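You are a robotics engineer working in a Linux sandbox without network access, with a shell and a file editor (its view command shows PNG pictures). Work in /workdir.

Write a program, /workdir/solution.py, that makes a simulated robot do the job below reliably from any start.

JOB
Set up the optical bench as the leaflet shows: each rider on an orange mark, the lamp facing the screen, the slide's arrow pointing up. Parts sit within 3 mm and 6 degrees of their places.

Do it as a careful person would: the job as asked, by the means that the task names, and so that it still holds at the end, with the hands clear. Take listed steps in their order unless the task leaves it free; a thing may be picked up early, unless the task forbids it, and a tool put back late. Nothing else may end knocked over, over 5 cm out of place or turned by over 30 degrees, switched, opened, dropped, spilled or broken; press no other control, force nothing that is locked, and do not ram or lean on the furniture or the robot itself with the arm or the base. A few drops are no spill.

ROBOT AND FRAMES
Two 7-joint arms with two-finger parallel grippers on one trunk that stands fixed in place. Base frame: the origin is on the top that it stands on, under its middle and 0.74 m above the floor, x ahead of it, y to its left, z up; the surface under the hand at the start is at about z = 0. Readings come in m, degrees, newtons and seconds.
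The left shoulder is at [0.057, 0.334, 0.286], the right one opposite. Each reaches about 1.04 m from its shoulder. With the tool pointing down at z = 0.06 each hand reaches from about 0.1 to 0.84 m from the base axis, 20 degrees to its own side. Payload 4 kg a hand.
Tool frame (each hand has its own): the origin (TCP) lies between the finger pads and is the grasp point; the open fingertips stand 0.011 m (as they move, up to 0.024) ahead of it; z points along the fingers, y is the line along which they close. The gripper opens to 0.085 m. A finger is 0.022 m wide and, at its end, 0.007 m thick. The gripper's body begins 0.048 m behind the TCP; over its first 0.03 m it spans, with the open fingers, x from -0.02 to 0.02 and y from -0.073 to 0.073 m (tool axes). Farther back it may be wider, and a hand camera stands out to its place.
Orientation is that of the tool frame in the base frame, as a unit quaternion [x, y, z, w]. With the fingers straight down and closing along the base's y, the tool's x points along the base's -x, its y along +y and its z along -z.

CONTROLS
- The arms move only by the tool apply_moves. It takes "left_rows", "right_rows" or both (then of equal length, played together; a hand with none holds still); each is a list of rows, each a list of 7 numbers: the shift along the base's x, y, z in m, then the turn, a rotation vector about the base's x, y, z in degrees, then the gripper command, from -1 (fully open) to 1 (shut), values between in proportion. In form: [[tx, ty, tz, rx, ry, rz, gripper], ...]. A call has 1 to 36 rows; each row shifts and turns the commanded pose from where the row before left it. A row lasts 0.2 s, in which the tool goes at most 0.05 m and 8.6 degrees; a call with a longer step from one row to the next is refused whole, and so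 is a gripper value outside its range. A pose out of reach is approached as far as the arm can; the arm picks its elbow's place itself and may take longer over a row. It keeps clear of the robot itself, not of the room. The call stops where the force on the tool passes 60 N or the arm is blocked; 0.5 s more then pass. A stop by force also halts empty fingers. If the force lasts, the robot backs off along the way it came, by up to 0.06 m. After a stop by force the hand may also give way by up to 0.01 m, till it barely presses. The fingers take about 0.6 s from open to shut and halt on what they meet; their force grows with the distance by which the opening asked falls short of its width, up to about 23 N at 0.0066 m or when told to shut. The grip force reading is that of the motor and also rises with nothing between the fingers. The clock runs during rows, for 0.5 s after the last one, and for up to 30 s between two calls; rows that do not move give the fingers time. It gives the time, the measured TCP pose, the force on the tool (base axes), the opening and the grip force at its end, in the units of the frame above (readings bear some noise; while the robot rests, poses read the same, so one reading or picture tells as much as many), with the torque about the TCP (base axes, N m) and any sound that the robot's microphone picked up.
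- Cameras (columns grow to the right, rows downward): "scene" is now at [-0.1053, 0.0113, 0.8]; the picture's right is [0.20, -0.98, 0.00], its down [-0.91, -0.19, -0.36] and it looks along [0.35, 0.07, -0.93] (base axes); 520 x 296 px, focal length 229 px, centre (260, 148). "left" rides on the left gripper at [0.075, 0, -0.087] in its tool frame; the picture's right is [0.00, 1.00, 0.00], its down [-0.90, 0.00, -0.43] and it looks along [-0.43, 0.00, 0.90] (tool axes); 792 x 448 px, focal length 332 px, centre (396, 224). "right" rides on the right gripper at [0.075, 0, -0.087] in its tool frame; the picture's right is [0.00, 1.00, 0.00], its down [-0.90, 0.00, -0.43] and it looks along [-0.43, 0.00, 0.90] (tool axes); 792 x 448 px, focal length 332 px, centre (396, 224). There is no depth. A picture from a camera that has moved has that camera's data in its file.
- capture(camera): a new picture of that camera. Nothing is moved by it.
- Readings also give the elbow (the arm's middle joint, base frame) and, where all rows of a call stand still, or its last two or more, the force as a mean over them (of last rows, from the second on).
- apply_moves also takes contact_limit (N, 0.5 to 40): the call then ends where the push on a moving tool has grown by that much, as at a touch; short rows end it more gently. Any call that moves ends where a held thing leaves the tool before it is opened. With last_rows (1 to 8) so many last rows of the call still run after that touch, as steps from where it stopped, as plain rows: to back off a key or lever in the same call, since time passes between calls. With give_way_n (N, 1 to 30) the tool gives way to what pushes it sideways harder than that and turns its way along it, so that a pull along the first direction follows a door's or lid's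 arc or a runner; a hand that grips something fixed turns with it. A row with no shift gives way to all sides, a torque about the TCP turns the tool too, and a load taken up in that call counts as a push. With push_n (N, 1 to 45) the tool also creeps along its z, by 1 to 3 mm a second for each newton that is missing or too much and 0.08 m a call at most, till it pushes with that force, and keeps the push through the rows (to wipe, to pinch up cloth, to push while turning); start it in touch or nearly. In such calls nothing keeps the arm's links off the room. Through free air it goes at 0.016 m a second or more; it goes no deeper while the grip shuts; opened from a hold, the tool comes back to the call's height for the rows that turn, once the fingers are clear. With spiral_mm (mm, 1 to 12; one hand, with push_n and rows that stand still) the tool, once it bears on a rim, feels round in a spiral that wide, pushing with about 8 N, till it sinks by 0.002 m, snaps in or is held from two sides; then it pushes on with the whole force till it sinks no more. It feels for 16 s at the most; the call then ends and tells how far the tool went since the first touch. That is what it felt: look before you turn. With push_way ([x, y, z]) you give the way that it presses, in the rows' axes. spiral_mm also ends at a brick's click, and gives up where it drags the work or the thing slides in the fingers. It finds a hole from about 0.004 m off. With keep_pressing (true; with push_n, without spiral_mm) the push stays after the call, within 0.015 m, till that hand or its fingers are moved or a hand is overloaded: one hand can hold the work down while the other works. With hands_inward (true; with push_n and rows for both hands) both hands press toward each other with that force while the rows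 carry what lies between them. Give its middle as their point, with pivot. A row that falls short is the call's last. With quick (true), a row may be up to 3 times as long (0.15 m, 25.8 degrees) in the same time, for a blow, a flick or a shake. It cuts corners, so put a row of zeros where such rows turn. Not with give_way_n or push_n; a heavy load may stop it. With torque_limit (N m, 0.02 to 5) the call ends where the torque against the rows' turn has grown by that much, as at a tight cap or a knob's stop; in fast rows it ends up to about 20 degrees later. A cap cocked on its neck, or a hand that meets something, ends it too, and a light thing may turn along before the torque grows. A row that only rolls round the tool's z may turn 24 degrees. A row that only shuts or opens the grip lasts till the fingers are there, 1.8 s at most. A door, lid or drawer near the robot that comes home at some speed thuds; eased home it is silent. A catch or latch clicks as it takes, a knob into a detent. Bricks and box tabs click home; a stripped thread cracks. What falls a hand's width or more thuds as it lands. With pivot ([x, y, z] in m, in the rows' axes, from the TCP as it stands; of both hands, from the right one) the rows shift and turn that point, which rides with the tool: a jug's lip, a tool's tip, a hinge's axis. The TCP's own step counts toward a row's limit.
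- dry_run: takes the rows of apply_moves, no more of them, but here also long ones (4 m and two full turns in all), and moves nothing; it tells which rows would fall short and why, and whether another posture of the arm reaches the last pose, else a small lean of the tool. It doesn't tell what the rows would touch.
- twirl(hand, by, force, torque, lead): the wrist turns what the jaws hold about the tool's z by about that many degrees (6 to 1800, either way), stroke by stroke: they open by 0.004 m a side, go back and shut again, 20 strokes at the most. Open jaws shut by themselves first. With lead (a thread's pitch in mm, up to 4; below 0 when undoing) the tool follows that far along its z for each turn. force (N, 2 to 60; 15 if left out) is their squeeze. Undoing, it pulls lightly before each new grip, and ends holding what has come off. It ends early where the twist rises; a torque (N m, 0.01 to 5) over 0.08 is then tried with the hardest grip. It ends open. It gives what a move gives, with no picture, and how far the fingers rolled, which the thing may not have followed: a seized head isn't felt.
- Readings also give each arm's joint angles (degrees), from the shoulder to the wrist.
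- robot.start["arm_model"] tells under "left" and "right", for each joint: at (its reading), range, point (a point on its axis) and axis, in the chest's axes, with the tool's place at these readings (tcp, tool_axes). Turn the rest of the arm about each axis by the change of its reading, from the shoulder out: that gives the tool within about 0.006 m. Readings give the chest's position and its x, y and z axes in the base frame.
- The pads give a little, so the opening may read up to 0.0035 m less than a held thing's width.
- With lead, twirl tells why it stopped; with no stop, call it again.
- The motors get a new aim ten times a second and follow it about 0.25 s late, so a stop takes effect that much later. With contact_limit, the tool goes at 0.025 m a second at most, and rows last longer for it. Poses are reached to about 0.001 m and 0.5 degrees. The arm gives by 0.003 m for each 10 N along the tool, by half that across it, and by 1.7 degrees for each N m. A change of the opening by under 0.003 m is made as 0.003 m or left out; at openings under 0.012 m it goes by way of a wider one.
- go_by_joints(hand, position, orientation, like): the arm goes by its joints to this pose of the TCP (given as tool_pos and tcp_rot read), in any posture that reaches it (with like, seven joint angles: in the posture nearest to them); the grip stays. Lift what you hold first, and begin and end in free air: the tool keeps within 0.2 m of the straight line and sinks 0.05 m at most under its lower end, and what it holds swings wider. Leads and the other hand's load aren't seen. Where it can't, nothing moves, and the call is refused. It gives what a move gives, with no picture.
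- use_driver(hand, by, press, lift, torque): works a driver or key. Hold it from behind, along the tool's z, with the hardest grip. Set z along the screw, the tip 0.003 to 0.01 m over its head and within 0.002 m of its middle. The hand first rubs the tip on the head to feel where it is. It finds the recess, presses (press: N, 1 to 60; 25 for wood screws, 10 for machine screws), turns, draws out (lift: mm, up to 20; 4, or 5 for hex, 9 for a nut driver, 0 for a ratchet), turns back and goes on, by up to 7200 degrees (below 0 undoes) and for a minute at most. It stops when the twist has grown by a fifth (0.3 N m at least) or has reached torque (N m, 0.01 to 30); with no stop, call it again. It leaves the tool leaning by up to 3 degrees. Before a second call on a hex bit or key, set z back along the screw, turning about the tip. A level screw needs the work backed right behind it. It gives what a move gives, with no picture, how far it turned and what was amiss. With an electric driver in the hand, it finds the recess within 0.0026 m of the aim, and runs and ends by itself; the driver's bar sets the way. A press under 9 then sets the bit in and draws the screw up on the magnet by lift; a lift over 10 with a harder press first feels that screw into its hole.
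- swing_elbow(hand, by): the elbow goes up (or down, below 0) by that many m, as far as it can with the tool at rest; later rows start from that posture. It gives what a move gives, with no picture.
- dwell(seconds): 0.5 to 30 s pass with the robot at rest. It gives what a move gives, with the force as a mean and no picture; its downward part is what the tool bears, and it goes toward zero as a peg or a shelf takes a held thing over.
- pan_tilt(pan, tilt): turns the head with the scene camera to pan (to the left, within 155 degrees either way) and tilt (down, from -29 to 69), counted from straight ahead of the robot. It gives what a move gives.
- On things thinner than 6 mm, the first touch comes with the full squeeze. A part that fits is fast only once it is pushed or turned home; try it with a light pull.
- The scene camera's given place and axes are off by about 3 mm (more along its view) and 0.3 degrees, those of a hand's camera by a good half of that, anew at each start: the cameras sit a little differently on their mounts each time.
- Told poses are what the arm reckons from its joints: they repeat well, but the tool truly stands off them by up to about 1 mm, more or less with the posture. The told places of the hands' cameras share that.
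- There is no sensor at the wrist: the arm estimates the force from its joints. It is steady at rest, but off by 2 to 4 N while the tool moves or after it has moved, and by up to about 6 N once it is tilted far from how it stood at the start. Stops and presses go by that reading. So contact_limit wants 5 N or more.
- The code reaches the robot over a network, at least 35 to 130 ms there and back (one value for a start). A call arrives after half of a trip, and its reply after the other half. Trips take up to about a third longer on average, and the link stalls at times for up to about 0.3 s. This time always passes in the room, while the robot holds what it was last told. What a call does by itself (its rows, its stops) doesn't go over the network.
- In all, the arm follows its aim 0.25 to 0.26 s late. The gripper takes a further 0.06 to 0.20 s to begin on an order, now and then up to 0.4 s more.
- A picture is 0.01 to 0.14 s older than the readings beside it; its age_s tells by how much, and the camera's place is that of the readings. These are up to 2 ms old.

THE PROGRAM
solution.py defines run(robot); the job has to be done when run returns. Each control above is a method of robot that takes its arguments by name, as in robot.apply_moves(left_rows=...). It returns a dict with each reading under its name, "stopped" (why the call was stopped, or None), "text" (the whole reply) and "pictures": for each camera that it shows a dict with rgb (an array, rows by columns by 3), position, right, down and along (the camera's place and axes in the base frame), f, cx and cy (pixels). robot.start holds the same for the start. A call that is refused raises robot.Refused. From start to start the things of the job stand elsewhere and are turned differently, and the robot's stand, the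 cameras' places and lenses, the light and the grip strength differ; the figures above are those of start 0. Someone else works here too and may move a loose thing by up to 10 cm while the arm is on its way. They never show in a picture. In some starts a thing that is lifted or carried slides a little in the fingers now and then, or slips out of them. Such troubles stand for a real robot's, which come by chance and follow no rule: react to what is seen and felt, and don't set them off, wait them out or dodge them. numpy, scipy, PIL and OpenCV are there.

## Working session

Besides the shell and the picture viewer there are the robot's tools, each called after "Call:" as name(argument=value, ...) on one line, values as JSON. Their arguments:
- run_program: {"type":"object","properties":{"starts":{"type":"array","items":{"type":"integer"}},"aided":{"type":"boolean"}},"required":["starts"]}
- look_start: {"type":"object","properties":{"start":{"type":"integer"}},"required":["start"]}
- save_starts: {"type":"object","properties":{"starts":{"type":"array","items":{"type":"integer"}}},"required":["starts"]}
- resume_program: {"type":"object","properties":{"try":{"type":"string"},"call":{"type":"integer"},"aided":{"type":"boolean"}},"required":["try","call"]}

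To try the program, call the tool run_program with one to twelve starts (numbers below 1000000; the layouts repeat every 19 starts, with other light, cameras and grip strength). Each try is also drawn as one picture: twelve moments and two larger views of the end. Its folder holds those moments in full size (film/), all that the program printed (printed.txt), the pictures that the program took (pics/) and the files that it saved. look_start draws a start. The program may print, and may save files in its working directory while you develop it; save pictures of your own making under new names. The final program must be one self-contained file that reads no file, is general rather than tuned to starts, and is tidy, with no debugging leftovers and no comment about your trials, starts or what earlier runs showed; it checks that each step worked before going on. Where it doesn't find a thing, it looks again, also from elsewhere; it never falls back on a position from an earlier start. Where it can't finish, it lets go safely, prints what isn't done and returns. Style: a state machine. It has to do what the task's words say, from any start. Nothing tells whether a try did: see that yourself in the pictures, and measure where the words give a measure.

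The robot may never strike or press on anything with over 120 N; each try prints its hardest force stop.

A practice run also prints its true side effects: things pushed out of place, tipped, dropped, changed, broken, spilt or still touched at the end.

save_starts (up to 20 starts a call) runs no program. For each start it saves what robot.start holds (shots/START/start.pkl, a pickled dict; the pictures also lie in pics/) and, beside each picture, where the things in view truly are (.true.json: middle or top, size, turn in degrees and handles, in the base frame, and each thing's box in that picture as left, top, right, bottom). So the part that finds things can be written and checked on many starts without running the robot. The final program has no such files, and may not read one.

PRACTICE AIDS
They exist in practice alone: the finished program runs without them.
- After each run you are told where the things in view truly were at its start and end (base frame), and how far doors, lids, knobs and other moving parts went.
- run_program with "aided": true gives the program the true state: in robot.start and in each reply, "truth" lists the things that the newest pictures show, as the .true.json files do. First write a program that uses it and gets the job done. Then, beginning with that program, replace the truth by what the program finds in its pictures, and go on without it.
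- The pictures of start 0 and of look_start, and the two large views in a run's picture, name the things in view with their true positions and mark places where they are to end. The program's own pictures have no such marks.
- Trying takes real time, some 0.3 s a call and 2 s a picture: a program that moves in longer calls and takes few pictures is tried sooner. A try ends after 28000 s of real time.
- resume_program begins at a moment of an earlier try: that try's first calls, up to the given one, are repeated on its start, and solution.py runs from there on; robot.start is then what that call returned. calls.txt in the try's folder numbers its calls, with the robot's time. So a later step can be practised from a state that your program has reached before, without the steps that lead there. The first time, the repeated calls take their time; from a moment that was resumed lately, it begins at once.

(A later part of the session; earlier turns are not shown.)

Call:
run_program(starts=[1,3,4,5,8,9], aided=true)

```text
start 1: the program ran to its end; ended at 1094 s after 383 calls; force stops 0; side effects: none; picture: runs/017_start1/film.png
truly, at the start (base frame, m): optical rail middle [0.266, 0.083, 0.021], turned -138.0 degrees; rider middle [0.225, 0.42, 0.047], turned -92.0 degrees; rider middle [0.222, 0.33, 0.047], turned -92.0 degrees; rider middle [0.31, 0.418, 0.047], turned -92.0 degrees; rider middle [0.307, 0.328, 0.047], turned -92.0 degrees; ray lamp middle [0.25, -0.029, 0.014], turned 146.0 degrees; slide frame middle [0.487, -0.393, 0.039], turned -79.0 degrees; mounted lens middle [0.297, -0.413, 0.015], turned -89.0 degrees; screen clip middle [0.308, -0.24, 0.032], turned -90.0 degrees; arrow slide middle [0.4, 0.428, 0.047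], turned -92.0 degrees; white screen middle [0.397, 0.325, 0.057], turned -92.0 degrees; optics leaflet middle [0.618, -0.005, 0.133], turned -91.0 degrees; optics board middle [0.368, -0.285, 0.011], turned -90.0 degrees; rider board middle [0.308, 0.373, 0.017], turned -92.0 degrees
truly, at the end (base frame, m): optical rail middle [0.266, 0.083, 0.021], turned -138.0 degrees; rider middle [0.141, -0.031, 0.051], turned 42.0 degrees; rider middle [0.337, 0.147, 0.051], turned -138.0 degrees; rider middle [0.393, 0.198, 0.051], turned -138.0 degrees; rider middle [0.252, 0.07, 0.051], turned -138.0 degrees; ray lamp middle [0.391, 0.197, 0.097], turned -138.0 degrees; slide frame middle [0.338, 0.147, 0.091], turned 42.0 degrees; mounted lens middle [0.318, -0.411, 0.008], turned -175.0 degrees; screen clip middle [0.141, -0.031, 0.08], turned -138.0 degrees; arrow slide middle [0.338, 0.147, 0.121], turned 132.0 degrees; white screen middle [0.14, -0.032, 0.125], turned 132.0 degrees; rider board middle [0.308, 0.373, 0.017], turned -92.0 degrees
the lamp has slipped out
grasp: the fingers didn't meet the lens as expected
not done: lens at mark 3

start 3: the program ran to its end; ended at 925 s after 396 calls; force stops 0; side effects: none; picture: runs/017_start3/film.png
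truly, at the start (base frame, m): optical rail middle [0.378, 0.049, 0.021], turned -84.0 degrees; rider middle [0.232, 0.429, 0.047], turned -81.0 degrees; rider middle [0.246, 0.34, 0.047], turned -81.0 degrees; rider middle [0.316, 0.442, 0.047], turned -81.0 degrees; rider middle [0.33, 0.353, 0.047], turned -81.0 degrees; ray lamp middle [0.279, -0.373, 0.035], turned 180.0 degrees; slide frame middle [0.354, -0.393, 0.039], turned 143.0 degrees; mounted lens middle [0.554, -0.221, 0.008], turned 83.0 degrees; screen clip middle [0.308, -0.24, 0.032], turned -90.0 degrees; arrow slide middle [0.403, 0.469, 0.047], turned -81.0 degrees; white screen middle [0.419, 0.367, 0.057], turned -81.0 degrees; optics leaflet middle [0.591, 0.153, 0.133], turned -91.0 degrees; rider board middle [0.323, 0.398, 0.017], turned -81.0 degrees; optics board middle [0.368, -0.285, 0.011], turned -90.0 degrees; orange t-shirt middle [0.338, 0.657, 0.026], its own corners (two of the hem, then the upper outer ends) [[0.283, 0.634, 0.006], [0.309, 0.681, 0.002], [0.347, 0.623, 0.001], [0.337, 0.803, 0.007]], the middle of its top edge [0.378, 0.695, 0.002], 20% lying open
truly, at the end (base frame, m): optical rail middle [0.378, 0.049, 0.021], turned -84.0 degrees; rider middle [0.395, -0.12, 0.051], turned -84.0 degrees; rider middle [0.36, 0.218, 0.051], turned -84.0 degrees; rider middle [0.38, 0.029, 0.051], turned -84.0 degrees; rider middle [0.368, 0.144, 0.051], turned -84.0 degrees; ray lamp middle [0.36, 0.216, 0.097], turned -84.0 degrees; slide frame middle [0.368, 0.144, 0.091], turned 96.0 degrees; mounted lens middle [0.38, 0.029, 0.101], turned -84.0 degrees; screen clip middle [0.395, -0.119, 0.08], turned -85.0 degrees; arrow slide middle [0.368, 0.144, 0.121],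 turned -174.0 degrees; white screen middle [0.395, -0.119, 0.125], turned 5.0 degrees; rider board middle [0.323, 0.398, 0.017], turned -81.0 degrees
the screen doesn't sit right
the bench is set up

start 4: the program ran to its end; ended at 638 s after 226 calls; force stops 0; side effects: op rider0 is still touched; picture: runs/017_start4/film.png
truly, at the start (base frame, m): optical rail middle [0.298, 0.054, 0.021], turned -127.0 degrees; rider middle [0.206, 0.411, 0.047], turned -81.0 degrees; rider middle [0.221, 0.323, 0.047], turned -81.0 degrees; rider middle [0.29, 0.425, 0.047], turned -81.0 degrees; rider middle [0.305, 0.336, 0.047], turned -81.0 degrees; ray lamp middle [0.459, -0.334, 0.05], turned -7.0 degrees; slide frame middle [0.308, -0.33, 0.043], turned -90.0 degrees; mounted lens middle [0.438, -0.24, 0.053], turned -90.0 degrees; screen clip middle [0.308, -0.24, 0.032], turned -90.0 degrees; arrow slide middle [0.377, 0.452, 0.047], turned -81.0 degrees; white screen middle [0.393, 0.351, 0.057], turned -81.0 degrees; optics leaflet middle [0.602, 0.124, 0.133], turned -90.0 degrees; rider board middle [0.297, 0.381, 0.017], turned -81.0 degrees; optics board middle [0.368, -0.285, 0.011], turned -90.0 degrees; orange t-shirt middle [0.338, 0.657, 0.026], its own corners (two of the hem, then the upper outer ends) [[0.283, 0.634, 0.006], [0.309, 0.681, 0.002], [0.347, 0.623, 0.001], [0.337, 0.803, 0.007]], the middle of its top edge [0.378, 0.695, 0.002], 20% lying open
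truly, at the end (base frame, m): optical rail middle [0.298, 0.054, 0.021], turned -127.0 degrees; rider middle [0.168, -0.46, 0.373], turned 180.0 degrees; rider middle [0.401, 0.188, 0.051], turned 52.0 degrees; rider middle [0.286, 0.038, 0.051], turned -127.0 degrees; rider middle [0.356, 0.129, 0.051], turned -128.0 degrees; ray lamp middle [0.459, -0.334, 0.05], turned -7.0 degrees; slide frame middle [0.308, -0.33, 0.043], turned -90.0 degrees; mounted lens middle [0.438, -0.24, 0.053], turned -90.0 degrees; screen clip middle [0.308, -0.24, 0.032], turned -90.0 degrees; arrow slide middle [0.377, 0.452, 0.047], turned -81.0 degrees; white screen middle [0.393, 0.351, 0.057], turned -81.0 degrees; rider board middle [0.297, 0.381, 0.017], turned -81.0 degrees
the rider doesn't sit right
a part has been moved
align: the rider isn't seen in the fingers
set_down: there is no room to lay the rider down
set_down: there is no room to lay the rider down
set_down: there is no room to lay the rider down
set_down: there is no room to lay the rider down
set_down: there is no room to lay the rider down
set_down: there is no room to lay the rider down
set_down: there is no room to lay the rider down
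set_down: there is no room to lay the rider down
set_down: there is no room to lay the rider down
set_down: there is no room to lay the rider down
set_down: there is no room to lay the rider down
set_down: there is no room to lay the rider down
set_down: there is no room to lay the rider down
set_down: there is no room to lay the rider down
set_down: there is no room to lay the rider down
set_down: there is no room to lay the rider down
set_down: there is no room to lay the rider down
set_down: there is no room to lay the rider down
set_down: there is no room to lay the rider down
set_down: there is no room to lay the rider down
set_down: there is no room to lay the rider down
set_down: there is no room to lay the rider down
set_down: there is no room to lay the rider down
set_down: there is no room to lay the rider down
not done: rider at mark 4, lamp at mark 1, frame at mark 2, lens at mark 3, clip at mark 4, slide at mark 2, screen at mark 4

start 5: the program ran to its end; ended at 858 s after 360 calls; force stops 0; side effects: none; picture: runs/017_start5/film.png
truly, at the start (base frame, m): optical rail middle [0.286, 0.093, 0.021], turned 43.0 degrees; rider middle [0.21, 0.445, 0.047], turned -90.0 degrees; rider middle [0.21, 0.355, 0.047], turned -90.0 degrees; rider middle [0.295, 0.446, 0.047], turned -90.0 degrees; rider middle [0.295, 0.356, 0.047], turned -90.0 degrees; ray lamp middle [0.383, -0.347, 0.049], turned -92.0 degrees; slide frame middle [0.253, -0.342, 0.043], turned -92.0 degrees; mounted lens middle [0.423, -0.223, 0.041], turned -89.0 degrees; screen clip middle [0.257, -0.252, 0.032], turned -92.0 degrees; arrow slide middle [0.384, 0.459, 0.047], turned -90.0 degrees; white screen middle [0.385, 0.356, 0.057], turned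 -90.0 degrees; rider board middle [0.295, 0.401, 0.017], turned -90.0 degrees; optics leaflet middle [0.581, 0.013, 0.133], turned -90.0 degrees; orange t-shirt middle [0.288, 0.657, 0.026], its own corners (two of the hem, then the upper outer ends) [[0.233, 0.634, 0.006], [0.259, 0.681, 0.002], [0.297, 0.623, 0.001], [0.287, 0.803, 0.007]], the middle of its top edge [0.328, 0.695, 0.002], 20% lying open; optics board middle [0.315, -0.299, 0.011], turned -92.0 degrees
truly, at the end (base frame, m): optical rail middle [0.286, 0.093, 0.021], turned 43.0 degrees; rider middle [0.41, 0.209, 0.051], turned -137.0 degrees; rider middle [0.216, 0.028, 0.051], turned -137.0 degrees; rider middle [0.161, -0.023, 0.051], turned -137.0 degrees; rider middle [0.301, 0.107, 0.051], turned -138.0 degrees; ray lamp middle [0.163, -0.022, 0.097], turned 43.0 degrees; slide frame middle [0.216, 0.028, 0.091], turned -137.0 degrees; mounted lens middle [0.301, 0.107, 0.101], turned -138.0 degrees; screen clip middle [0.41, 0.209, 0.08], turned 43.0 degrees; arrow slide middle [0.217, 0.027, 0.121], turned 133.0 degrees; white screen middle [0.409, 0.207, 0.125], turned -47.0 degrees; rider board middle [0.295, 0.401, 0.017], turned -90.0 degrees; orange t-shirt middle [0.288, 0.657, 0.026], its own corners (two of the hem, then the upper outer ends) [[0.233, 0.634, 0.006], [0.259, 0.681, 0.002], [0.297, 0.623, 0.001], [0.287, 0.803, 0.007]], the middle of its top edge [0.328, 0.695, 0.002], 20% lying open; optics board middle [0.315, -0.299, 0.011], turned -92.0 degrees
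the bench is set up

start 8: the program ran to its end; ended at 899 s after 369 calls; force stops 0; side effects: none; picture: runs/017_start8/film.png
truly, at the start (base frame, m): optical rail middle [0.284, 0.043, 0.021], turned 126.0 degrees; rider middle [0.213, 0.422, 0.047], turned -80.0 degrees; rider middle [0.228, 0.333, 0.047], turned -80.0 degrees; rider middle [0.297, 0.436, 0.047], turned -80.0 degrees; rider middle [0.312, 0.347, 0.047], turned -80.0 degrees; ray lamp middle [0.382, -0.36, 0.05], turned -82.0 degrees; slide frame middle [0.327, -0.318, 0.043], turned -83.0 degrees; mounted lens middle [0.485, -0.344, 0.03], turned -84.0 degrees; screen clip middle [0.328, -0.228, 0.032], turned -90.0 degrees; arrow slide middle [0.383, 0.463, 0.047], turned -80.0 degrees; white screen middle [0.4, 0.362, 0.057], turned -80.0 degrees; rider board middle [0.304, 0.391, 0.017], turned -80.0 degrees; optics leaflet middle [0.619, 0.12, 0.133], turned -93.0 degrees; optics board middle [0.387, -0.273, 0.011], turned -90.0 degrees
truly, at the end (base frame, m): optical rail middle [0.284, 0.043, 0.021], turned 126.0 degrees; rider middle [0.184, 0.18, 0.051], turned -54.0 degrees; rider middle [0.34, -0.033, 0.051], turned -53.0 degrees; rider middle [0.272, 0.058, 0.051], turned 126.0 degrees; rider middle [0.385, -0.094, 0.051], turned -54.0 degrees; ray lamp middle [0.384, -0.092, 0.097], turned 126.0 degrees; slide frame middle [0.34, -0.033, 0.091], turned -53.0 degrees; mounted lens middle [0.272, 0.058, 0.101], turned 126.0 degrees; screen clip middle [0.184, 0.18, 0.08], turned -53.0 degrees; arrow slide middle [0.34, -0.034, 0.121], turned -143.0 degrees; white screen middle [0.184, 0.179, 0.125], turned -143.0 degrees; rider board middle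 [0.305, 0.391, 0.017], turned -81.0 degrees
the bench is set up

start 9: the program ran to its end; ended at 864 s after 359 calls; force stops 0; side effects: none; picture: runs/017_start9/film.png
truly, at the start (base frame, m): optical rail middle [0.215, 0.045, 0.021], turned 105.0 degrees; rider middle [0.254, 0.439, 0.047], turned -94.0 degrees; rider middle [0.248, 0.35, 0.047], turned -94.0 degrees; rider middle [0.338, 0.434, 0.047], turned -94.0 degrees; rider middle [0.333, 0.344, 0.047], turned -94.0 degrees; ray lamp middle [0.443, -0.367, 0.035], turned 54.0 degrees; slide frame middle [0.258, -0.33, 0.043], turned -90.0 degrees; mounted lens middle [0.388, -0.24, 0.053], turned -90.0 degrees; screen clip middle [0.258, -0.24, 0.032], turned -90.0 degrees; arrow slide middle [0.429, 0.442, 0.047], turned -94.0 degrees; white screen middle [0.423, 0.339, 0.057], turned -94.0 degrees; optics leaflet middle [0.581, 0.051, 0.133], turned -90.0 degrees; rider board middle [0.336, 0.389, 0.017], turned -94.0 degrees; optics board middle [0.318, -0.285, 0.011], turned -90.0 degrees
truly, at the end (base frame, m): optical rail middle [0.215, 0.045, 0.021], turned 105.0 degrees; rider middle [0.17, 0.209, 0.051], turned -75.0 degrees; rider middle [0.24, -0.047, 0.051], turned 105.0 degrees; rider middle [0.259, -0.119, 0.051], turned 105.0 degrees; rider middle [0.21, 0.065, 0.051], turned -75.0 degrees; ray lamp middle [0.258, -0.118, 0.097], turned 105.0 degrees; slide frame middle [0.24, -0.047, 0.091], turned -75.0 degrees; mounted lens middle [0.21, 0.065, 0.101], turned -75.0 degrees; screen clip middle [0.171, 0.209, 0.08], turned -75.0 degrees; arrow slide middle [0.24, -0.047, 0.121], turned -165.0 degrees; white screen middle [0.171, 0.21, 0.125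], turned 15.0 degrees; rider board middle [0.336, 0.389, 0.017], turned -94.0 degrees; orange t-shirt middle [0.288, 0.657, 0.026], its own corners (two of the hem, then the upper outer ends) [[0.233, 0.634, 0.006], [0.259, 0.681, 0.002], [0.297, 0.623, 0.001], [0.287, 0.803, 0.007]], the middle of its top edge [0.328, 0.695, 0.002], 20% lying open
the bench is set up
```

```bash
cd /workdir; grep -c "POSTURE" runs/017*/log.txt; grep -c REFUSED runs/017*/log.txt; grep -h "POSTURE\|REFUSED" runs/017*/log.txt | cut -c1-190 | head -20; grep -n "CHECK rider\|SETBACK\|SET_DOWN" runs/017_start4/log.txt | head -10
```

```text
runs/017_start1/log.txt:0
runs/017_start3/log.txt:0
runs/017_start4/log.txt:0
runs/017_start5/log.txt:0
runs/017_start8/log.txt:0
runs/017_start9/log.txt:0
runs/017_start1/log.txt:1
runs/017_start3/log.txt:1
runs/017_start4/log.txt:3
runs/017_start5/log.txt:0
runs/017_start8/log.txt:2
runs/017_start9/log.txt:1
  605    REFUSED go_by_joints it found no way there; nothing moved [0.39 0.19 0.19] [ 75.  37.   0. 118. -56. -44.  41.] from [ 31.   4.  -4. 124. -24.  22. -27.]
  446    REFUSED go_by_joints it found no way there; nothing moved [0.46 0.1  0.26] [ 40.  12.   0. 109.  23.  43. -23.] from [ 58.  45. -10.  95.  78. -14. -54.]
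  690    REFUSED go_by_joints it found no way there; nothing moved [0.45 0.03 0.28] [ 40.  10.   1. 123.  87.  -7. -56.] from [ 45.   3.   2. 120.  23.  36. -62.]
  694    REFUSED go_by_joints it found no way there; nothing moved [0.45 0.03 0.28] [ 40.  10.   1. 123.  87.  -7. -56.] from [ 46.   6.   6. 122.  53.  14. -57.]
 1640    REFUSED go_by_joints it found no way there; nothing moved [ 0.46 -0.39  0.44] [ -4. -17. -23. 125.  63.  45. -93.] from [ 23.  -0.  -3. 126. 106.  -3. -71.]
  510    REFUSED go_by_joints it found no way there; nothing moved [ 0.6  -0.06  0.35] [ 69.  21.  31. 112. -81. -28. 102.] from [ 45.  14.  39. 134.   9.  29. 112.]
  515    REFUSED go_by_joints it found no way there; nothing moved [ 0.6  -0.06  0.35] [ 69.  21.  31. 112. -81. -28. 102.] from [ 58.  16.  36. 124. -32.   0. 103.]
  940    REFUSED go_by_joints it found no way there; nothing moved [ 0.38 -0.52  0.55] [-17. -18. -15. 100.  42.  67. -76.] from [ 18. -14.   2. 112. 112.  13. -31.]
40:  241 CHECK rider at mark 1 call 53
62:  331 CHECK rider at mark 1 call 87
88:  426 CHECK rider at mark 2 call 125
125:  598 CHECK rider at mark 3 call 178
139:  653    SETBACK the rider isn't seen in the fingers
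155:  811 SET_DOWN rider at mark 4 call 219
156:  839    SETBACK there is no room to lay the rider down
160:  918 SET_DOWN rider at mark 4 call 219
161:  944    SETBACK there is no room to lay the rider down
165: 1016 SET_DOWN rider at mark 4 call 219
```

```bash
cd /workdir && awk '/INSERT rider at mark 2/,0' runs/017_start4/log.txt | grep -v "loose\|RECOVER\|SEARCH" | sed -e 's/ at mark /@/' | cut -c1-225 | head -75
```

```text
  400 INSERT rider@2 call 112
  410    follow [115, 116] rider right sup 0.93 match 0.44 shown 147 moved [-0.1  0.   0.2] 0.2 [rider err [-2.5  2.7  1.2] yaw 0.5 tilt 0.5/0]
  410    stack [115, 116] rel p=[-1.   0.1 -0.4] r=[-0.3  0.1  0. ] doubt 0.26 rail s0.67/0.72 rider s0.96/0.87 [rail err [-2.9  1.7  2.9] yaw -0.5 tilt 0.0/0] [rider err [-2.5  2.8  1.4] yaw 0.5 tilt 0.3/0]
  410 TRIM rider@2 call 116
  415    follow [118, 119] rider right sup 0.90 match 0.45 shown 141 moved [-0.1  0.   0.1] 0.1 [rider err [-2.6  2.6  1.2] yaw 0.5 tilt 0.4/0]
  415    stack [118, 119] rel p=[-1.   0.1 -0.4] r=[-0.3  0.1  0.1] doubt 0.26 rail s0.67/0.72 rider s0.95/0.85 [rail err [-3.   1.7  2.9] yaw -0.5 tilt 0.0/0] [rider err [-2.5  2.7  1.4] yaw 0.5 tilt 0.4/0]
  420    follow [121, 122] rider right sup 0.92 match 0.44 shown 141 moved [-0.2  0.   0.3] 0.9 [rider err [-2.6  2.6  1. ] yaw 1.2 tilt 0.4/1]
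  420    stack [121, 122] rel p=[ 0.8  0.2 -0.5] r=[-0.  -0.1  0.7] doubt 0.25 rail s0.67/0.77 rider s0.93/0.83 [rail err [-2.9  1.9  3.1] yaw -0.5 tilt 0.0/0] [rider err [-2.5  2.7  1.4] yaw 1.2 tilt 0.1/1]
  420 RELEASE rider@2 call 122
  426 CHECK rider@2 call 125
  428    stack [126, 127] rel p=[ 0.3  0.1 -0.6] r=[ 0.3  0.2 -0.2] doubt 0.27 rail s0.67/0.92 rider s0.93/0.94 [rail err [-2.3  1.6  2.1] yaw -0.4 tilt 0.0/0] [rider err [-2.   2.9  0.4] yaw 0.5 tilt 0.4/0]
  428 CHOOSE  call 127
  429    visit left w 22 open 42 lean 15 cost 0.5 margin 3.0 p=[291.  428.8  71. ] r=[179.9  15.   99.2] obs
  429 APPROACH rider@3 call 127
  439    follow [132] rider None sup 0.98 match 0.87 shown 92 moved [-2.  -1.5  0.2] 0.2 [rider err [-0.4 -0.7 -1.6] yaw 0.0 tilt 0.2/0]
  442 SURVEY rider@3 call 134
  520    stock True seated [0, 1] missing [] marks [-171.4  -96.4   19.4  171. ] ['leaflet', 'clutter', 'clutter', 'board', 'board', 'wall', 'wall']
  520 CHOOSE  call 152
  521    visit left w 22 open 42 lean 0 cost 0.9 margin 3.0 p=[329.3 352.8  72.5] r=[179.8   0.2  98.5] 
  521 APPROACH rider@3 call 152
  539    follow [155] rider None sup 0.88 match 0.84 shown 89 moved [-1.7 -1.  -0.3] 0.3 [rider err [-0.3 -0.2 -1. ] yaw -0.2 tilt 0.4/0]
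  541    follow [155, 157] rider None sup 0.89 match 0.84 shown 178 moved [ 0.2 -0.3 -0.3] 0.1 [rider err [-0.1 -0.6 -1.3] yaw -0.2 tilt 0.3/0]
  541 GRASP rider@3 call 157
  555    follow [163] rider left sup 0.97 match 0.57 shown 65 moved [-0.6 -0.  -0.3] 0.4 [rider err [-0.7 -0.9 -0.9] yaw -0.3 tilt 0.5/0]
  555    width 21.9
  555 CARRY rider@3 call 163
  570    visit left w 22 open 42 lean 0 cost 0.2 margin 3.0 p=[285.5  37.4  79.7] r=[-180.     0.4   52.6] obs
  570 ALIGN rider@3 call 165
  572    follow [166, 167] rider left sup 0.94 match 0.42 shown 161 moved [ 0.2  0.  -0.3] 0.4 [rider err [-1.8 -1.  -1. ] yaw -0.1 tilt 0.6/1]
  573    stack [166, 167] rel p=[ 0.4 -0.8 80.6] r=[ 0.  -0.8  0.3] doubt 0.24 rail s0.58/0.95 rider s0.94/0.94 [rail err [-1.3 -2.  -0.2] yaw -0.3 tilt 0.0/0] [rider err [-1.8 -0.8 -0.7] yaw -0.1 tilt 0.8/1]
  581    follow [170, 171] rider left sup 0.87 match 0.37 shown 173 moved [-0.3  0.   0.5] 0.7 [rider err [-1.5 -1.3 -1.8] yaw 0.5 tilt 0.6/0]
  582    stack [170, 171] rel p=[-0.6  0.8 16.5] r=[ 0.1  0.4 -0.1] doubt 0.24 rail s0.68/0.90 rider s0.94/0.76 [rail err [-1.6 -1.7  0. ] yaw -0.4 tilt 0.0/0] [rider err [-1.4 -1.2 -1.6] yaw 0.5 tilt 0.4/0]
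  582 INSERT rider@3 call 171
  592    follow [174, 175] rider left sup 0.86 match 0.40 shown 158 moved [-0.1  0.   0.3] 0.5 [rider err [-1.5 -1.6 -1.2] yaw 0.4 tilt 0.6/1]
  592    stack [174, 175] rel p=[ 0.   0.1 -0.2] r=[-0.1  0.1 -0. ] doubt 0.24 rail s0.81/0.91 rider s0.84/0.87 [rail err [-1.8 -1.9  0.4] yaw -0.5 tilt 0.0/0] [rider err [-1.5 -1.5 -0.9] yaw 0.5 tilt 0.1/1]
  592 TRIM rider@3 call 175
  592 RELEASE rider@3 call 175
  598 CHECK rider@3 call 178
  600    stack [179, 180] rel p=[-0.   0.4 -0.1] r=[ 0.4 -0.   0.1] doubt 0.25 rail s0.81/0.92 rider s0.88/0.96 [rail err [-1.4 -1.9 -0.3] yaw -0.5 tilt 0.0/0] [rider err [-1.  -1.4 -1.5] yaw -0.4 tilt 0.4/0]
  600 CHOOSE  call 180
  600    visit right w 22 open 42 lean 30 cost 0.3 margin 3.0 p=[208.1 405.9  69.7] r=[-179.6   29.7  -80.7] obs
  600 APPROACH rider@4 call 180
  614    follow [185] rider None sup 0.91 match 0.69 shown 98 moved [ 2.4 -3.2  0.1] 0.3 [rider err [ 3.7 -2.3 -1.8] yaw 0.3 tilt 0.5/0]
  616    follow [185, 187] rider None sup 0.94 match 0.69 shown 207 moved [-0.   0.1  0.6] 0.1 [rider err [ 3.7 -2.3 -1.2] yaw 0.3 tilt 0.5/0]
  616 GRASP rider@4 call 187
  631    follow [193] rider right sup 0.23 match 0.82 shown 108 moved [-31.2  -1.1  45. ] 92.6 [rider err [ -7.6  44.9 -25. ] yaw 89.8 tilt 21.5/0]
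  631    width 21.9
  631 CARRY rider@4 call 193
  649    visit right w 22 open 42 lean 8 cost 0.5 margin 3.0 p=[ 218.6 -104.8  115.9] r=[179.6   7.8 -38.1] obs
  649 ALIGN rider@4 call 198
  653    follow [199, 200] rider right sup 0.15 match 0.28 shown 143 moved [ 2.   0.1 -3. ] 3.4 [rider err [-24.6  18.4 -37.8] yaw 89.9 tilt 3.1/22]
  653    SETBACK the rider isn't seen in the fingers
  653 CARRY rider@4 call 200
  672    visit right w 22 open 42 lean 8 cost 0.3 margin 3.0 p=[ 218.6 -104.8  115.9] r=[179.6   7.8 -38.1] obs
  672 ALIGN rider@4 call 204
  675    follow [205, 206] rider right sup 0.29 match 0.26 shown 205 moved [ 27.   -1.3 -41.7] 29.1 [rider err [ 0.   1.5 -2.7] yaw 89.0 tilt 28.8/22]
  675    stack [205, 206] rel p=[  2.8  22.2 120.1] r=[-31.1  -2.5  -1.3] doubt 0.45 rail s0.76/0.14 rider s0.08/0.53 [rail err [-0.9  0.9  0.3] yaw -0.6 tilt 0.0/0] [rider err [ 0.5  1.2 -3.3] yaw 89.1 tilt 31.2/22]
  675 CARRY rider@4 call 206
  690    REFUSED go_by_joints it found no way there; nothing moved [0.45 0.03 0.28] [ 40.  10.   1. 123.  87.  -7. -56.] from [ 45.   3.   2. 120.  23.  36. -62.]
  694    REFUSED go_by_joints it found no way there; nothing moved [0.45 0.03 0.28] [ 40.  10.   1. 123.  87.  -7. -56.] from [ 46.   6.   6. 122.  53.  14. -57.]
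  717    visit right w 22 open 42 lean 24 cost 0.8 margin 3.0 p=[206.5 -87.   75.5] r=[-178.8  -23.7  143.5] obs
  717 ALIGN rider@4 call 215
  719    follow [216, 217] rider right sup 0.37 match 0.20 shown 227 moved [-1.  -0.6 -7.3] 20.2 [rider err [-0.  -5.1  3.4] yaw -87.4 tilt 20.0/52]
  719    stack [216, 217] rel p=[-3.  12.5 88.6] r=[19.8 -1.   3.1] doubt 0.41 rail s0.35/0.36 rider s0.15/0.80 [rail err [-2.8 -2.5 -0.4] yaw -0.6 tilt 0.0/0] [rider err [-0.1 -5.1  3.7] yaw -87.5 tilt 19.8/52]
  719 CARRY rider@4 call 217
  729 HAND_OVER rider@4 call 219
  811 SET_DOWN rider@4 call 219
  839    SETBACK there is no room to lay the rider down
  839 CARRY rider@4 call 219
  839 HAND_OVER rider@4 call 219
  918 SET_DOWN rider@4 call 219
  944    SETBACK there is no room to lay the rider down
  944 CARRY rider@4 call 219
  944 HAND_OVER rider@4 call 219
 1016 SET_DOWN rider@4 call 219
```

```bash
cd /workdir && ls && wc -l src/*.py && cat src/h_job.py
```

```text
__pycache__
all.sh
build.py
crop.py
dev.py
dv.py
ed.py
ex1.py
ex2.py
exp1.py
goals.pkl
k0.py
ld.py
lg.sh
lib0.py
mont.py
o1.txt
o2.txt
pics
runs
sh.py
shots
sol.py
solution.py
src
src_010
src_014
start0
sv.py
t1.py
t10.py
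t11.py
t12.py
t13.py
t14.py
t15.py
t16.py
t17.py
t18.py
t19.py
t2.py
t20.py
t21.py
t22.py
t23.py
t24.py
t25.py
t26.py
t27.py
t28.py
t29.py
t3.py
t4.py
t5.py
t6.py
t7.py
t8.py
t9.py
tab.py
   238 src/a_geometry.py
   290 src/b_models.py
   385 src/c_vision.py
   305 src/d_finding.py
   386 src/e_planning.py
   139 src/f_rig.py
   146 src/g_bench.py
   476 src/h_job.py
  2365 total


# ---------------------------------------------------------------- the job

class State(Enum):
    SURVEY = auto()
    SEARCH = auto()
    CHOOSE = auto()
    APPROACH = auto()
    GRASP = auto()
    CARRY = auto()
    HAND_OVER = auto()
    ALIGN = auto()
    INSERT = auto()
    TRIM = auto()
    RELEASE = auto()
    CHECK = auto()
    SET_DOWN = auto()
    RECOVER = auto()
    FINISH = auto()
    DONE = auto()


# Rounds of looks at the table, for the left hand and mirrored for the right:
# the camera's place, its bearing and how far it looks up from straight down.
OUTLOOKS = [[((0.40, 0.22, 0.42), 0, 22), ((0.25, 0.12, 0.42), 0, 10), ((0.27, 0.40, 0.42), 0, 12)],
            [((0.18, 0.30, 0.36), 20, 18), ((0.33, 0.10, 0.36), 60, 20), ((0.36, 0.42, 0.38), -80, 20)],
            [((0.20, 0.08, 0.32), -20, 5), ((0.20, 0.42, 0.32), 30, 10), ((0.40, 0.30, 0.36), 10, 8)]]
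MARGINS = (3 * MM, 1.5 * MM, 0.0)
POISE = 3 * MM
ASIDES = np.array([0, 0, 0.6, -0.6, 1.1, -1.1]) * MM
MOST_TRIES = 5
MOST_CARRIES = 6
MOST_SETBACKS = 25


class Job:
    """The state machine. Each state's method does its work and returns the next state.

    part: the body being taken or just let go. held: the body in the fingers, which grip it where it is pinch wide.
    ways_out: the poses by which each hand gets back to free air. shunned: (hand, tool pose) pairs that led to a setback.
    """

    def __init__(self, robot):
        self.rig, self.bench = Rig(robot), Bench()
        self.views, self.round, self.inspected = [], 0, False
        self.tries, self.setbacks, self.shunned = Counter(), 0, []
        self.step = self.part = self.visit = self.held = self.pinch = None
        self.margin, self.observing = MARGINS[0], False
        self.handed, self.carried, self.unseen = 0, 0, 0
        self.ways_out = {hand: [] for hand in HANDS}

    def run(self):
        state = State.SURVEY
        while state is not State.DONE:
            try:
                state = getattr(self, state.name.lower())()
            except (Setback, self.rig.robot.Refused) as setback:
                print(f"{state.name.lower()}: {setback}")
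                self.setbacks += 1
                state = State.RECOVER if self.setbacks < MOST_SETBACKS else State.FINISH

    # ---- helpers

    def planner(self):
        joints = {hand: self.rig.joints(hand) for hand in HANDS}
        return Planner(self.bench.things(), self.bench.goal(self.step), joints, self.shunned)

    def load(self):
        """The held part, if any, in the base frame."""
        return [self.held.at(self.rig.tool(self.held.hand) @ self.held.pose)] if self.held else []

    def travel(self, hand, goal, joints):
        holding = self.held is not None and self.held.hand == hand
        self.rig.travel(hand, goal, joints, self.bench.things() + self.load() * (not holding), self.held if holding else None)

    def visit_by(self, way_point):
        """Travels to one of the poses of the Visit; if the arm can't get there, that Visit is shunned."""
        try:
            self.travel(self.visit.hand, self.visit.poses()[way_point], self.visit.joints[way_point])
        except Setback:
            self.shunned.append((self.visit.hand, self.visit.tool))
            raise

    def withdraw(self, hand):
        """Takes the hand back to free air the way that it came."""
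        while self.ways_out[hand]:
            self.rig.move(hand, self.ways_out[hand].pop(0), 0.006, 25)

    def park(self, hand, patient=True):
        """Takes the hand out of the way; if it can't get by, the other one goes first."""
        self.withdraw(hand)
        try:
            self.travel(hand, REST[hand], rest_posture(hand))
        except Setback:
            if not patient:
                raise
            self.park(OTHER[hand], False)
            self.park(hand, False)

    def cameras(self, hand):
        """Fresh views: from the other hand if it is observing, and last from this one."""
        return self.rig.look(*[OTHER[hand]] * self.observing, hand)

    def leeway(self):
        """How the held part can move between the pads."""
        return ROLLING if self.pinch == KINDS[self.held.name].girth else PINCHED

    def slipped_out(self):
        width = self.rig.width(self.held.hand)
        return width < self.pinch / 2 - 2 * MM or (self.rig.emptied[self.held.hand] and width < 5 * MM)

    def follow_held(self, views):
        """Finds the held part anew in the fingers. False if it isn't seen there."""
        if self.slipped_out():
            return False
        down = -views[-1].tools[self.held.hand][2, :3] * (1, 0, 1)
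        sighting = follow(squared(self.held, self.leeway().roll), views, self.bench.things(), self.leeway(),
                          0.6 if len(views) == 1 else 0.9, [down * 6 * MM, down * 12 * MM])
        if sighting.merit > 0.4:
            self.held = sighting.body
        return sighting.merit > 0.4

    # ---- finding and choosing

    def survey(self):
        """Looks the whole table over."""
        self.views, self.round = [], 0
        return State.SEARCH

    def search(self):
        """Takes one more round of looks, and finds what all of them show."""
        self.observing = False
        for hand in sorted(HANDS, key=lambda side: self.rig.tool(side)[1, 3] * SIDE[side]):
            self.park(hand)
        for hand in HANDS:
            self.rig.grip(hand, OPEN)
            views = [view for outlook in OUTLOOKS[self.round] for view in self.look_from(hand, *outlook)]
            if views and hand not in self.rig.table_colour:
                self.rig.calibrate(hand, views)
            self.views += views
            self.park(hand)
        self.round += 1
        found = self.bench.take_stock(self.views)
        self.inspected = True
        if self.round < len(OUTLOOKS) and (not found or any(map(self.bench.missing, KINDS))):
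            return State.SEARCH
        return State.CHOOSE if found else State.FINISH

    def look_from(self, hand, position, bearing, rise):
        ahead = spin(Z * bearing * SIDE[hand] * DEG) @ X
        along = ahead * np.sin(rise * DEG) - Z * np.cos(rise * DEG)
        tool = facing(np.multiply(position, (1, SIDE[hand], 1)), along, ahead) @ inverse(self.rig.mount[hand])
        joints, _ = best_postures(hand, [tool], self.bench.things() + KEEP_OUT, self.rig.joints(hand))
        if joints is not None:
            with contextlib.suppress(Setback):
                self.travel(hand, tool, joints[0])
                return self.rig.look(hand)
        return []

    def choose(self):
        """Takes up the first step of the leaflet that is still open, and plans how to take its part."""
        bench = self.bench
        for self.step in STEPS:
            parts = [body for body in bench.loose if body.name == self.step.name]
            ready = self.step not in bench.seated and self.step.seat in (None, *bench.seated)
            if ready and parts and self.tries[self.step] < MOST_TRIES:
                for self.margin in MARGINS:
                    plan = self.planner().picking(parts, self.margin)
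                    if plan is not None:
                        self.part, self.visit = plan
                        self.tries[self.step] += 1
                        return State.APPROACH
        return State.FINISH if self.inspected else State.SURVEY

    # ---- taking a part

    def approach(self):
        """Comes over the part and down to it, finding it anew at each halt."""
        hand, views = self.visit.hand, []
        self.observing = False
        self.park(OTHER[hand])
        self.rig.grip(hand, self.visit.opening)
        self.visit_by(0)
        for halt in ("above", "hover"):
            if halt == "hover":
                self.ways_out[hand] = [self.visit.above]
                self.rig.move(hand, self.visit.hover, 0.006, 10)
            views += self.rig.look(hand)
            if self.bench.disturbed(views[-1:]):
                print("a part has been moved")
                return State.SURVEY
            convincing = 0.85 if KINDS[self.part.name].girth else 0.65
            sighting = follow(self.part, views, self.bench.things(self.part), RESTING, convincing)
            if sighting.merit > 0.5 and not self.replan_visit(sighting.body.pose):
                self.withdraw(hand)
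                return State.CHOOSE
        return State.GRASP

    def replan_visit(self, found):
        """Moves the part to where it was found, and the planned grip along with it. False if that grip won't do now."""
        old, part = self.visit, self.part
        twins = [found @ twin for twin in KINDS[part.name].relabellings()]
        found = min(twins, key=lambda twin: angle_between(twin, part.pose))
        tool, part.pose = clear_of_floor(found @ inverse(part.pose) @ old.tool, old.width, self.bench.things()), found
        obstacles = self.planner().obstacles(old.hand, part)
        self.visit = plan_visit(old.hand, part, tool, old.width, obstacles, old.joints[0], self.margin - 1.5 * MM)
        if self.visit is None or angle_between(tool, old.tool) > 20:
            return False
        self.rig.grip(old.hand, self.visit.opening)
        return True

    def grasp(self):
        """Shuts the fingers on the part, lifts it, and sees how it sits in them."""
        rig, visit, hand = self.rig, self.visit, self.visit.hand
        self.inspected, self.handed, self.carried, self.unseen = False, 0, 0, 0
        self.shunned.append((hand, visit.tool))
        rig.move(hand, visit.hover, 0.006, 10)
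        self.ways_out[hand] = [visit.hover, visit.above]
        self.reach(visit)
        self.pinch_part(visit)
        self.bench.loose.remove(self.part)
        planned = inverse(visit.tool) @ self.part.pose
        self.held = self.part.at(shifted(planned, (inverse(rig.tool(hand)) @ visit.tool)[:3, 3] * (1, 0, 1)), hand)
        self.ways_out[hand] = [shifted(rig.tool(hand), visit.raised[:3, 3] - visit.tool[:3, 3])]
        self.withdraw(hand)
        self.follow_held(rig.look(hand))
        return State.CARRY

    def reach(self, visit):
        """Brings the open fingers round the part; round a flat one, they feel for the floor first."""
        rig, hand = self.rig, visit.hand
        rig.move(hand, backed(visit.tool, 4 * MM), 0.003, 9)
        if bite(self.part.shape, inverse(self.part.pose) @ visit.tool, visit.width) > 3.5 * MM:
            if not rig.feel(hand, visit.tool, 0.002, 9):
                rig.move(hand, backed(rig.tool(hand), 1.5 * MM))
        else:
            rig.feel(hand, shifted(visit.tool, -Z * 6 * MM), 0.001, 7)
            growth = finger_advance(visit.width) - finger_advance(visit.opening)
            rig.move(hand, backed(rig.tool(hand), growth + 0.8 * MM))

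    def pinch_part(self, visit):
        self.rig.grip(visit.hand, visit.width + 3 * MM, visit.width - 2 * MM, 0)
        if not -6 * MM < self.rig.width(visit.hand) - visit.width < 4 * MM:
            self.rig.grip(visit.hand, visit.opening)
            raise Setback(f"the fingers didn't meet the {self.step.name} as expected")
        self.pinch = visit.width

    # ---- bringing it to its seat

    def plan_seating(self):
        for self.margin in MARGINS:
            plan = self.planner().placing(self.held, self.pinch, self.margin)
            if plan is not None:
                _, self.held, self.visit = plan
                return True
        return False

    def carry(self):
        """Brings the part over its seat, and the other hand's camera to where it shows the two best."""
        hand = self.held.hand
        if self.slipped_out():
            print(f"the {self.held.name} has slipped out")
            self.held = None
            return State.SURVEY
        self.observing, self.carried = False, self.carried + 1
        if self.carried > MOST_CARRIES or self.unseen > 1:
            return State.SET_DOWN
        self.park(OTHER[hand])
        if not self.plan_seating():
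            return State.HAND_OVER if self.handed < 2 else State.SET_DOWN
        self.visit_by(-1)
        for tool, joints in self.observers()[:3]:
            with contextlib.suppress(Setback):
                self.travel(OTHER[hand], tool, joints)
                self.observing = True
                break
        return State.ALIGN

    def observers(self):
        """Poses and postures for the other hand, by how well both cameras would then gauge the part against its seat."""
        rig, visit, hand, other = self.rig, self.visit, self.held.hand, OTHER[self.held.hand]
        rig.grip(other, OPEN)
        entry, poised, planner = self.bench.entry(self.step), self.poised(), self.planner()
        obstacles = self.bench.things() + KEEP_OUT + self.load() + rig.arm(hand)
        for tool, joints in zip(visit.poses(), visit.joints):
            obstacles += arm_bodies(hand, joints, tool) + [Body("hand", hand_at(visit.opening), tool)]
        options = []
        for cost, tool, joints in viewpoints(other, entry[:3, 3] + Z * 0.015, rig.mount[other], obstacles, rig.joints(other))[:30]:
            tools = {hand: poised, other: tool}
            result = self.stack_fit([rig.eye(other, tools, visit.joints[2]), rig.eye(hand, tools, joints)]).foresee()
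            doubt = result.doubt(self.held, self.bench.seat(self.step))
            options.append((doubt / MM + 0.04 * cost + 0.1 * planner.grudge(other, tool, 0.12), tool, joints))
        return [option[1:] for option in sorted(options, key=lambda option: option[0])]

    def seating_tool(self):
        return self.bench.goal(self.step) @ inverse(self.held.pose)

    def poised(self):
        """The tool pose that holds the part just above the mouth of its seat."""
        return shifted(self.seating_tool(), Z * (KINDS[self.step.name].depth + POISE))

    def stack_fit(self, views):
        """A Fit of the held part and the stack that it goes on. The last view, from the holding hand, sets the frame."""
        entry = self.bench.entry(self.step)
        free = self.bench.stack_freedoms(self.step.stack()[:-1], entry)
        free[self.held] = self.leeway().freedom(self.held, 2)
        drifting = {view: freedom(entry, 1.5, 0.3) for view in views[:-1]}
        return Fit(free, views, self.bench.things(), drifting, entry[:3, 3])

    def gauge(self):
        """Measures where the held part and its seat are. Returns the part's pose in the frame of its goal."""
        views = self.cameras(self.held.hand)
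        if not self.follow_held(views):
            self.unseen += 1
            raise Setback(f"the {self.held.name} isn't seen in the fingers")
        result = self.stack_fit(views).run((8, 5, 3, 3, 2, 2))
        self.bench.restack()
        if max(result.support(self.bench.seat(self.step), view) for view in views) < 0.25:
            self.unseen += 1
            raise Setback(f"the seat of the {self.step.name} isn't seen")
        self.unseen = 0
        return inverse(self.bench.goal(self.step)) @ views[-1].placed(self.held)

    def align(self):
        """Lines the part up with its seat, just above the mouth."""
        hand = self.held.hand
        self.shunned += [(OTHER[hand], self.rig.tool(OTHER[hand]))] * self.observing
        self.gauge()
        if not self.plan_seating() or angle_between(self.visit.tool, self.rig.tool(hand)) > 25:
            return State.CARRY
        self.rig.move(hand, shifted(self.poised(), Z * 0.02), 0.008)
        self.ways_out[hand] = [self.visit.raised]
        for _ in range(3):
            aim = self.poised()
            self.rig.move(hand, aim, 0.005, 10)
            self.gauge()
            if apart(aim, self.poised()) < 1.2 * MM and angle_between(aim, self.poised()) < 1.5:
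                break
        return State.INSERT

    def insert(self):
        """Lowers the part until it rests; where it meets the rim of its seat, tries again a little to either side."""
        rig, hand, depth = self.rig, self.held.hand, KINDS[self.step.name].depth
        for aside in ASIDES:
            step = self.bench.goal(self.step)[:3, 1] * aside
            poised, home = shifted(self.poised(), step), shifted(self.seating_tool(), step - Z * 0.5 * MM)
            rig.move(hand, poised, 0.004, 10)
            self.ways_out[hand] = [poised, self.visit.raised]
            for limit in (7, 10, 14):
                rig.feel(hand, home, 0.0012, limit)
                if (rig.tool(hand) - home)[2, 3] > depth - 3 * MM:
                    break
                short = self.gauge()[2, 3]
                if short < 1.5 * MM:
                    return State.TRIM
                if short > depth - 3 * MM:
                    break
                home = shifted(home, Z * (self.seating_tool() - home)[2, 3] - Z * 0.5 * MM)
            rig.move(hand, shifted(poised, Z * (self.poised() - poised)[2, 3]), 0.004, 25)
            self.gauge()
        raise Setback(f"the {self.step.name} doesn't go into its seat")

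    def trim(self):
        """Slides the rider onto its mark, by itself or by the part that stands in it."""
        hand = self.held.hand
        for _ in range(3):
            tool = self.rig.tool(hand)
            off = self.bench.off_mark(self.step, tool @ self.held.pose)
            if abs(off) < (1.0 if self.step.seat is None else 1.7) * MM:
                break
            self.rig.feel(hand, shifted(tool, -self.bench.rail.pose[:3, 0] * off + Z * 0.3 * MM), 0.001, 9)
            self.gauge()
        return State.RELEASE

    def release(self):
        hand, visit = self.held.hand, self.visit
        tool = self.rig.tool(hand)
        self.part, self.held = self.held.at(tool @ self.held.pose), None
        self.bench.loose.append(self.part)
        self.rig.grip(hand, self.pinch - 2 * MM, self.pinch + 3 * MM, visit.opening)
        self.ways_out[hand] = [backed(tool, BACK_OFF), shifted(backed(tool, BACK_OFF), (visit.above - visit.hover)[:3, 3])]
        self.withdraw(hand)
        return State.CHECK

    def check(self):
        """Sees that the part stays in its place now that it has been let go."""
        bench, step, part = self.bench, self.step, self.part
        views, entry = self.cameras(self.visit.hand), bench.entry(step)
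        free = bench.stack_freedoms(step.stack()[:-1], entry)
        free[part] = freedom(entry, 1.5, 1.5, list(free.values())[-1])
        drifting = {view: freedom(entry, 1.5, 0.3) for view in views[:-1]}
        result = Fit(free, views, bench.things(), drifting, entry[:3, 3]).run()
        bench.restack()
        if judge(part, result, views, bench.things()).merit < 0.4:
            print(f"the {step.name} isn't seen in its place")
            return State.SURVEY
        if bench.sits(part, step, 0) and abs(bench.off_mark(step, part.pose)) < (2.4 if step.seat else 1.8) * MM:
            bench.loose.remove(part)
            bench.seated[step], self.shunned = part, []
            bench.restack()
        else:
            print(f"the {step.name} doesn't sit right")
        return State.CHOOSE

    # ---- detours

    def hand_over(self):
        """Passes the part to the other hand, in a grip that can seat it."""
        rig, giver, taker = self.rig, self.held.hand, OTHER[self.held.hand]
        plans = (self.planner().hand_over(self.held, self.pinch, margin) for margin in MARGINS)
        plan = next((plan for plan in plans if plan is not None), None)
        if plan is None:
            return State.SET_DOWN
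        given, joints, visit = plan
        self.handed += 1
        grasp = inverse(given @ self.held.pose) @ visit.tool
        self.travel(giver, given, joints)
        rig.grip(taker, visit.opening)
        self.travel(taker, visit.above, visit.joints[0])
        self.ways_out[taker], self.observing = [visit.above], True
        for distance in (BACK_OFF, 0.0):
            views = self.cameras(taker)
            if not self.follow_held(views):
                self.unseen += 1
                raise Setback(f"the {self.held.name} isn't seen in the fingers")
            tool = views[-1].placed(self.held) @ grasp
            if apart(tool, visit.tool) > 8 * MM or angle_between(tool, visit.tool) > 12:
                raise Setback(f"the {self.step.name} has shifted in the fingers")
            rig.move(taker, backed(tool, distance), 0.004, 9)
        opening = min(self.pinch + 0.014, OPEN)
        self.pinch_part(visit)
        self.held, self.ways_out[taker] = self.held.at(inverse(grasp), taker), []
        rig.grip(giver, opening)
        self.ways_out[giver] = [backed(rig.tool(giver), 0.07)]
        self.withdraw(giver)
        self.follow_held(self.cameras(taker))
        return State.CARRY

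    def set_down(self):
        """Lays the part on a free spot of the table."""
        hand = self.held.hand
        with contextlib.suppress(Setback):
            self.park(OTHER[hand])
        self.visit = visit = self.planner().laying(self.held, self.pinch)
        if visit is None:
            raise Setback(f"there is no room to lay the {self.held.name} down")
        self.visit_by(-1)
        self.ways_out[hand] = [visit.raised]
        if self.rig.feel(hand, shifted(visit.tool, Z * 0.02), 0.005, 8):
            self.rig.feel(hand, shifted(visit.tool, -Z * 0.01), 0.001, 7)
        self.held, tool = None, self.rig.tool(hand)
        self.rig.grip(hand, self.pinch + 2 * MM, visit.opening)
        self.ways_out[hand] = [backed(tool, BACK_OFF), shifted(backed(tool, BACK_OFF), (visit.above - visit.hover)[:3, 3])]
        self.withdraw(hand)
        return State.SURVEY

    def recover(self):
        """Gets the hands clear after a setback, and goes on from what they hold."""
        for hand in sorted(HANDS, key=lambda side: self.held is not None and self.held.hand == side):
            self.withdraw(hand)
        return State.CARRY if self.held else State.SURVEY

    def finish(self):
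        """Lets go safely, clears the hands away, and tells what isn't done."""
        chores = [self.set_down] * (self.held is not None) + [partial(self.park, hand) for hand in HANDS]
        for chore in chores:
            with contextlib.suppress(Setback, self.rig.robot.Refused):
                chore()
        open_steps = [str(step) for step in STEPS if step not in self.bench.seated]
        print("not done: " + ", ".join(open_steps) if open_steps else "the bench is set up")
        return State.DONE


def run(robot):
    Job(robot).run()
```

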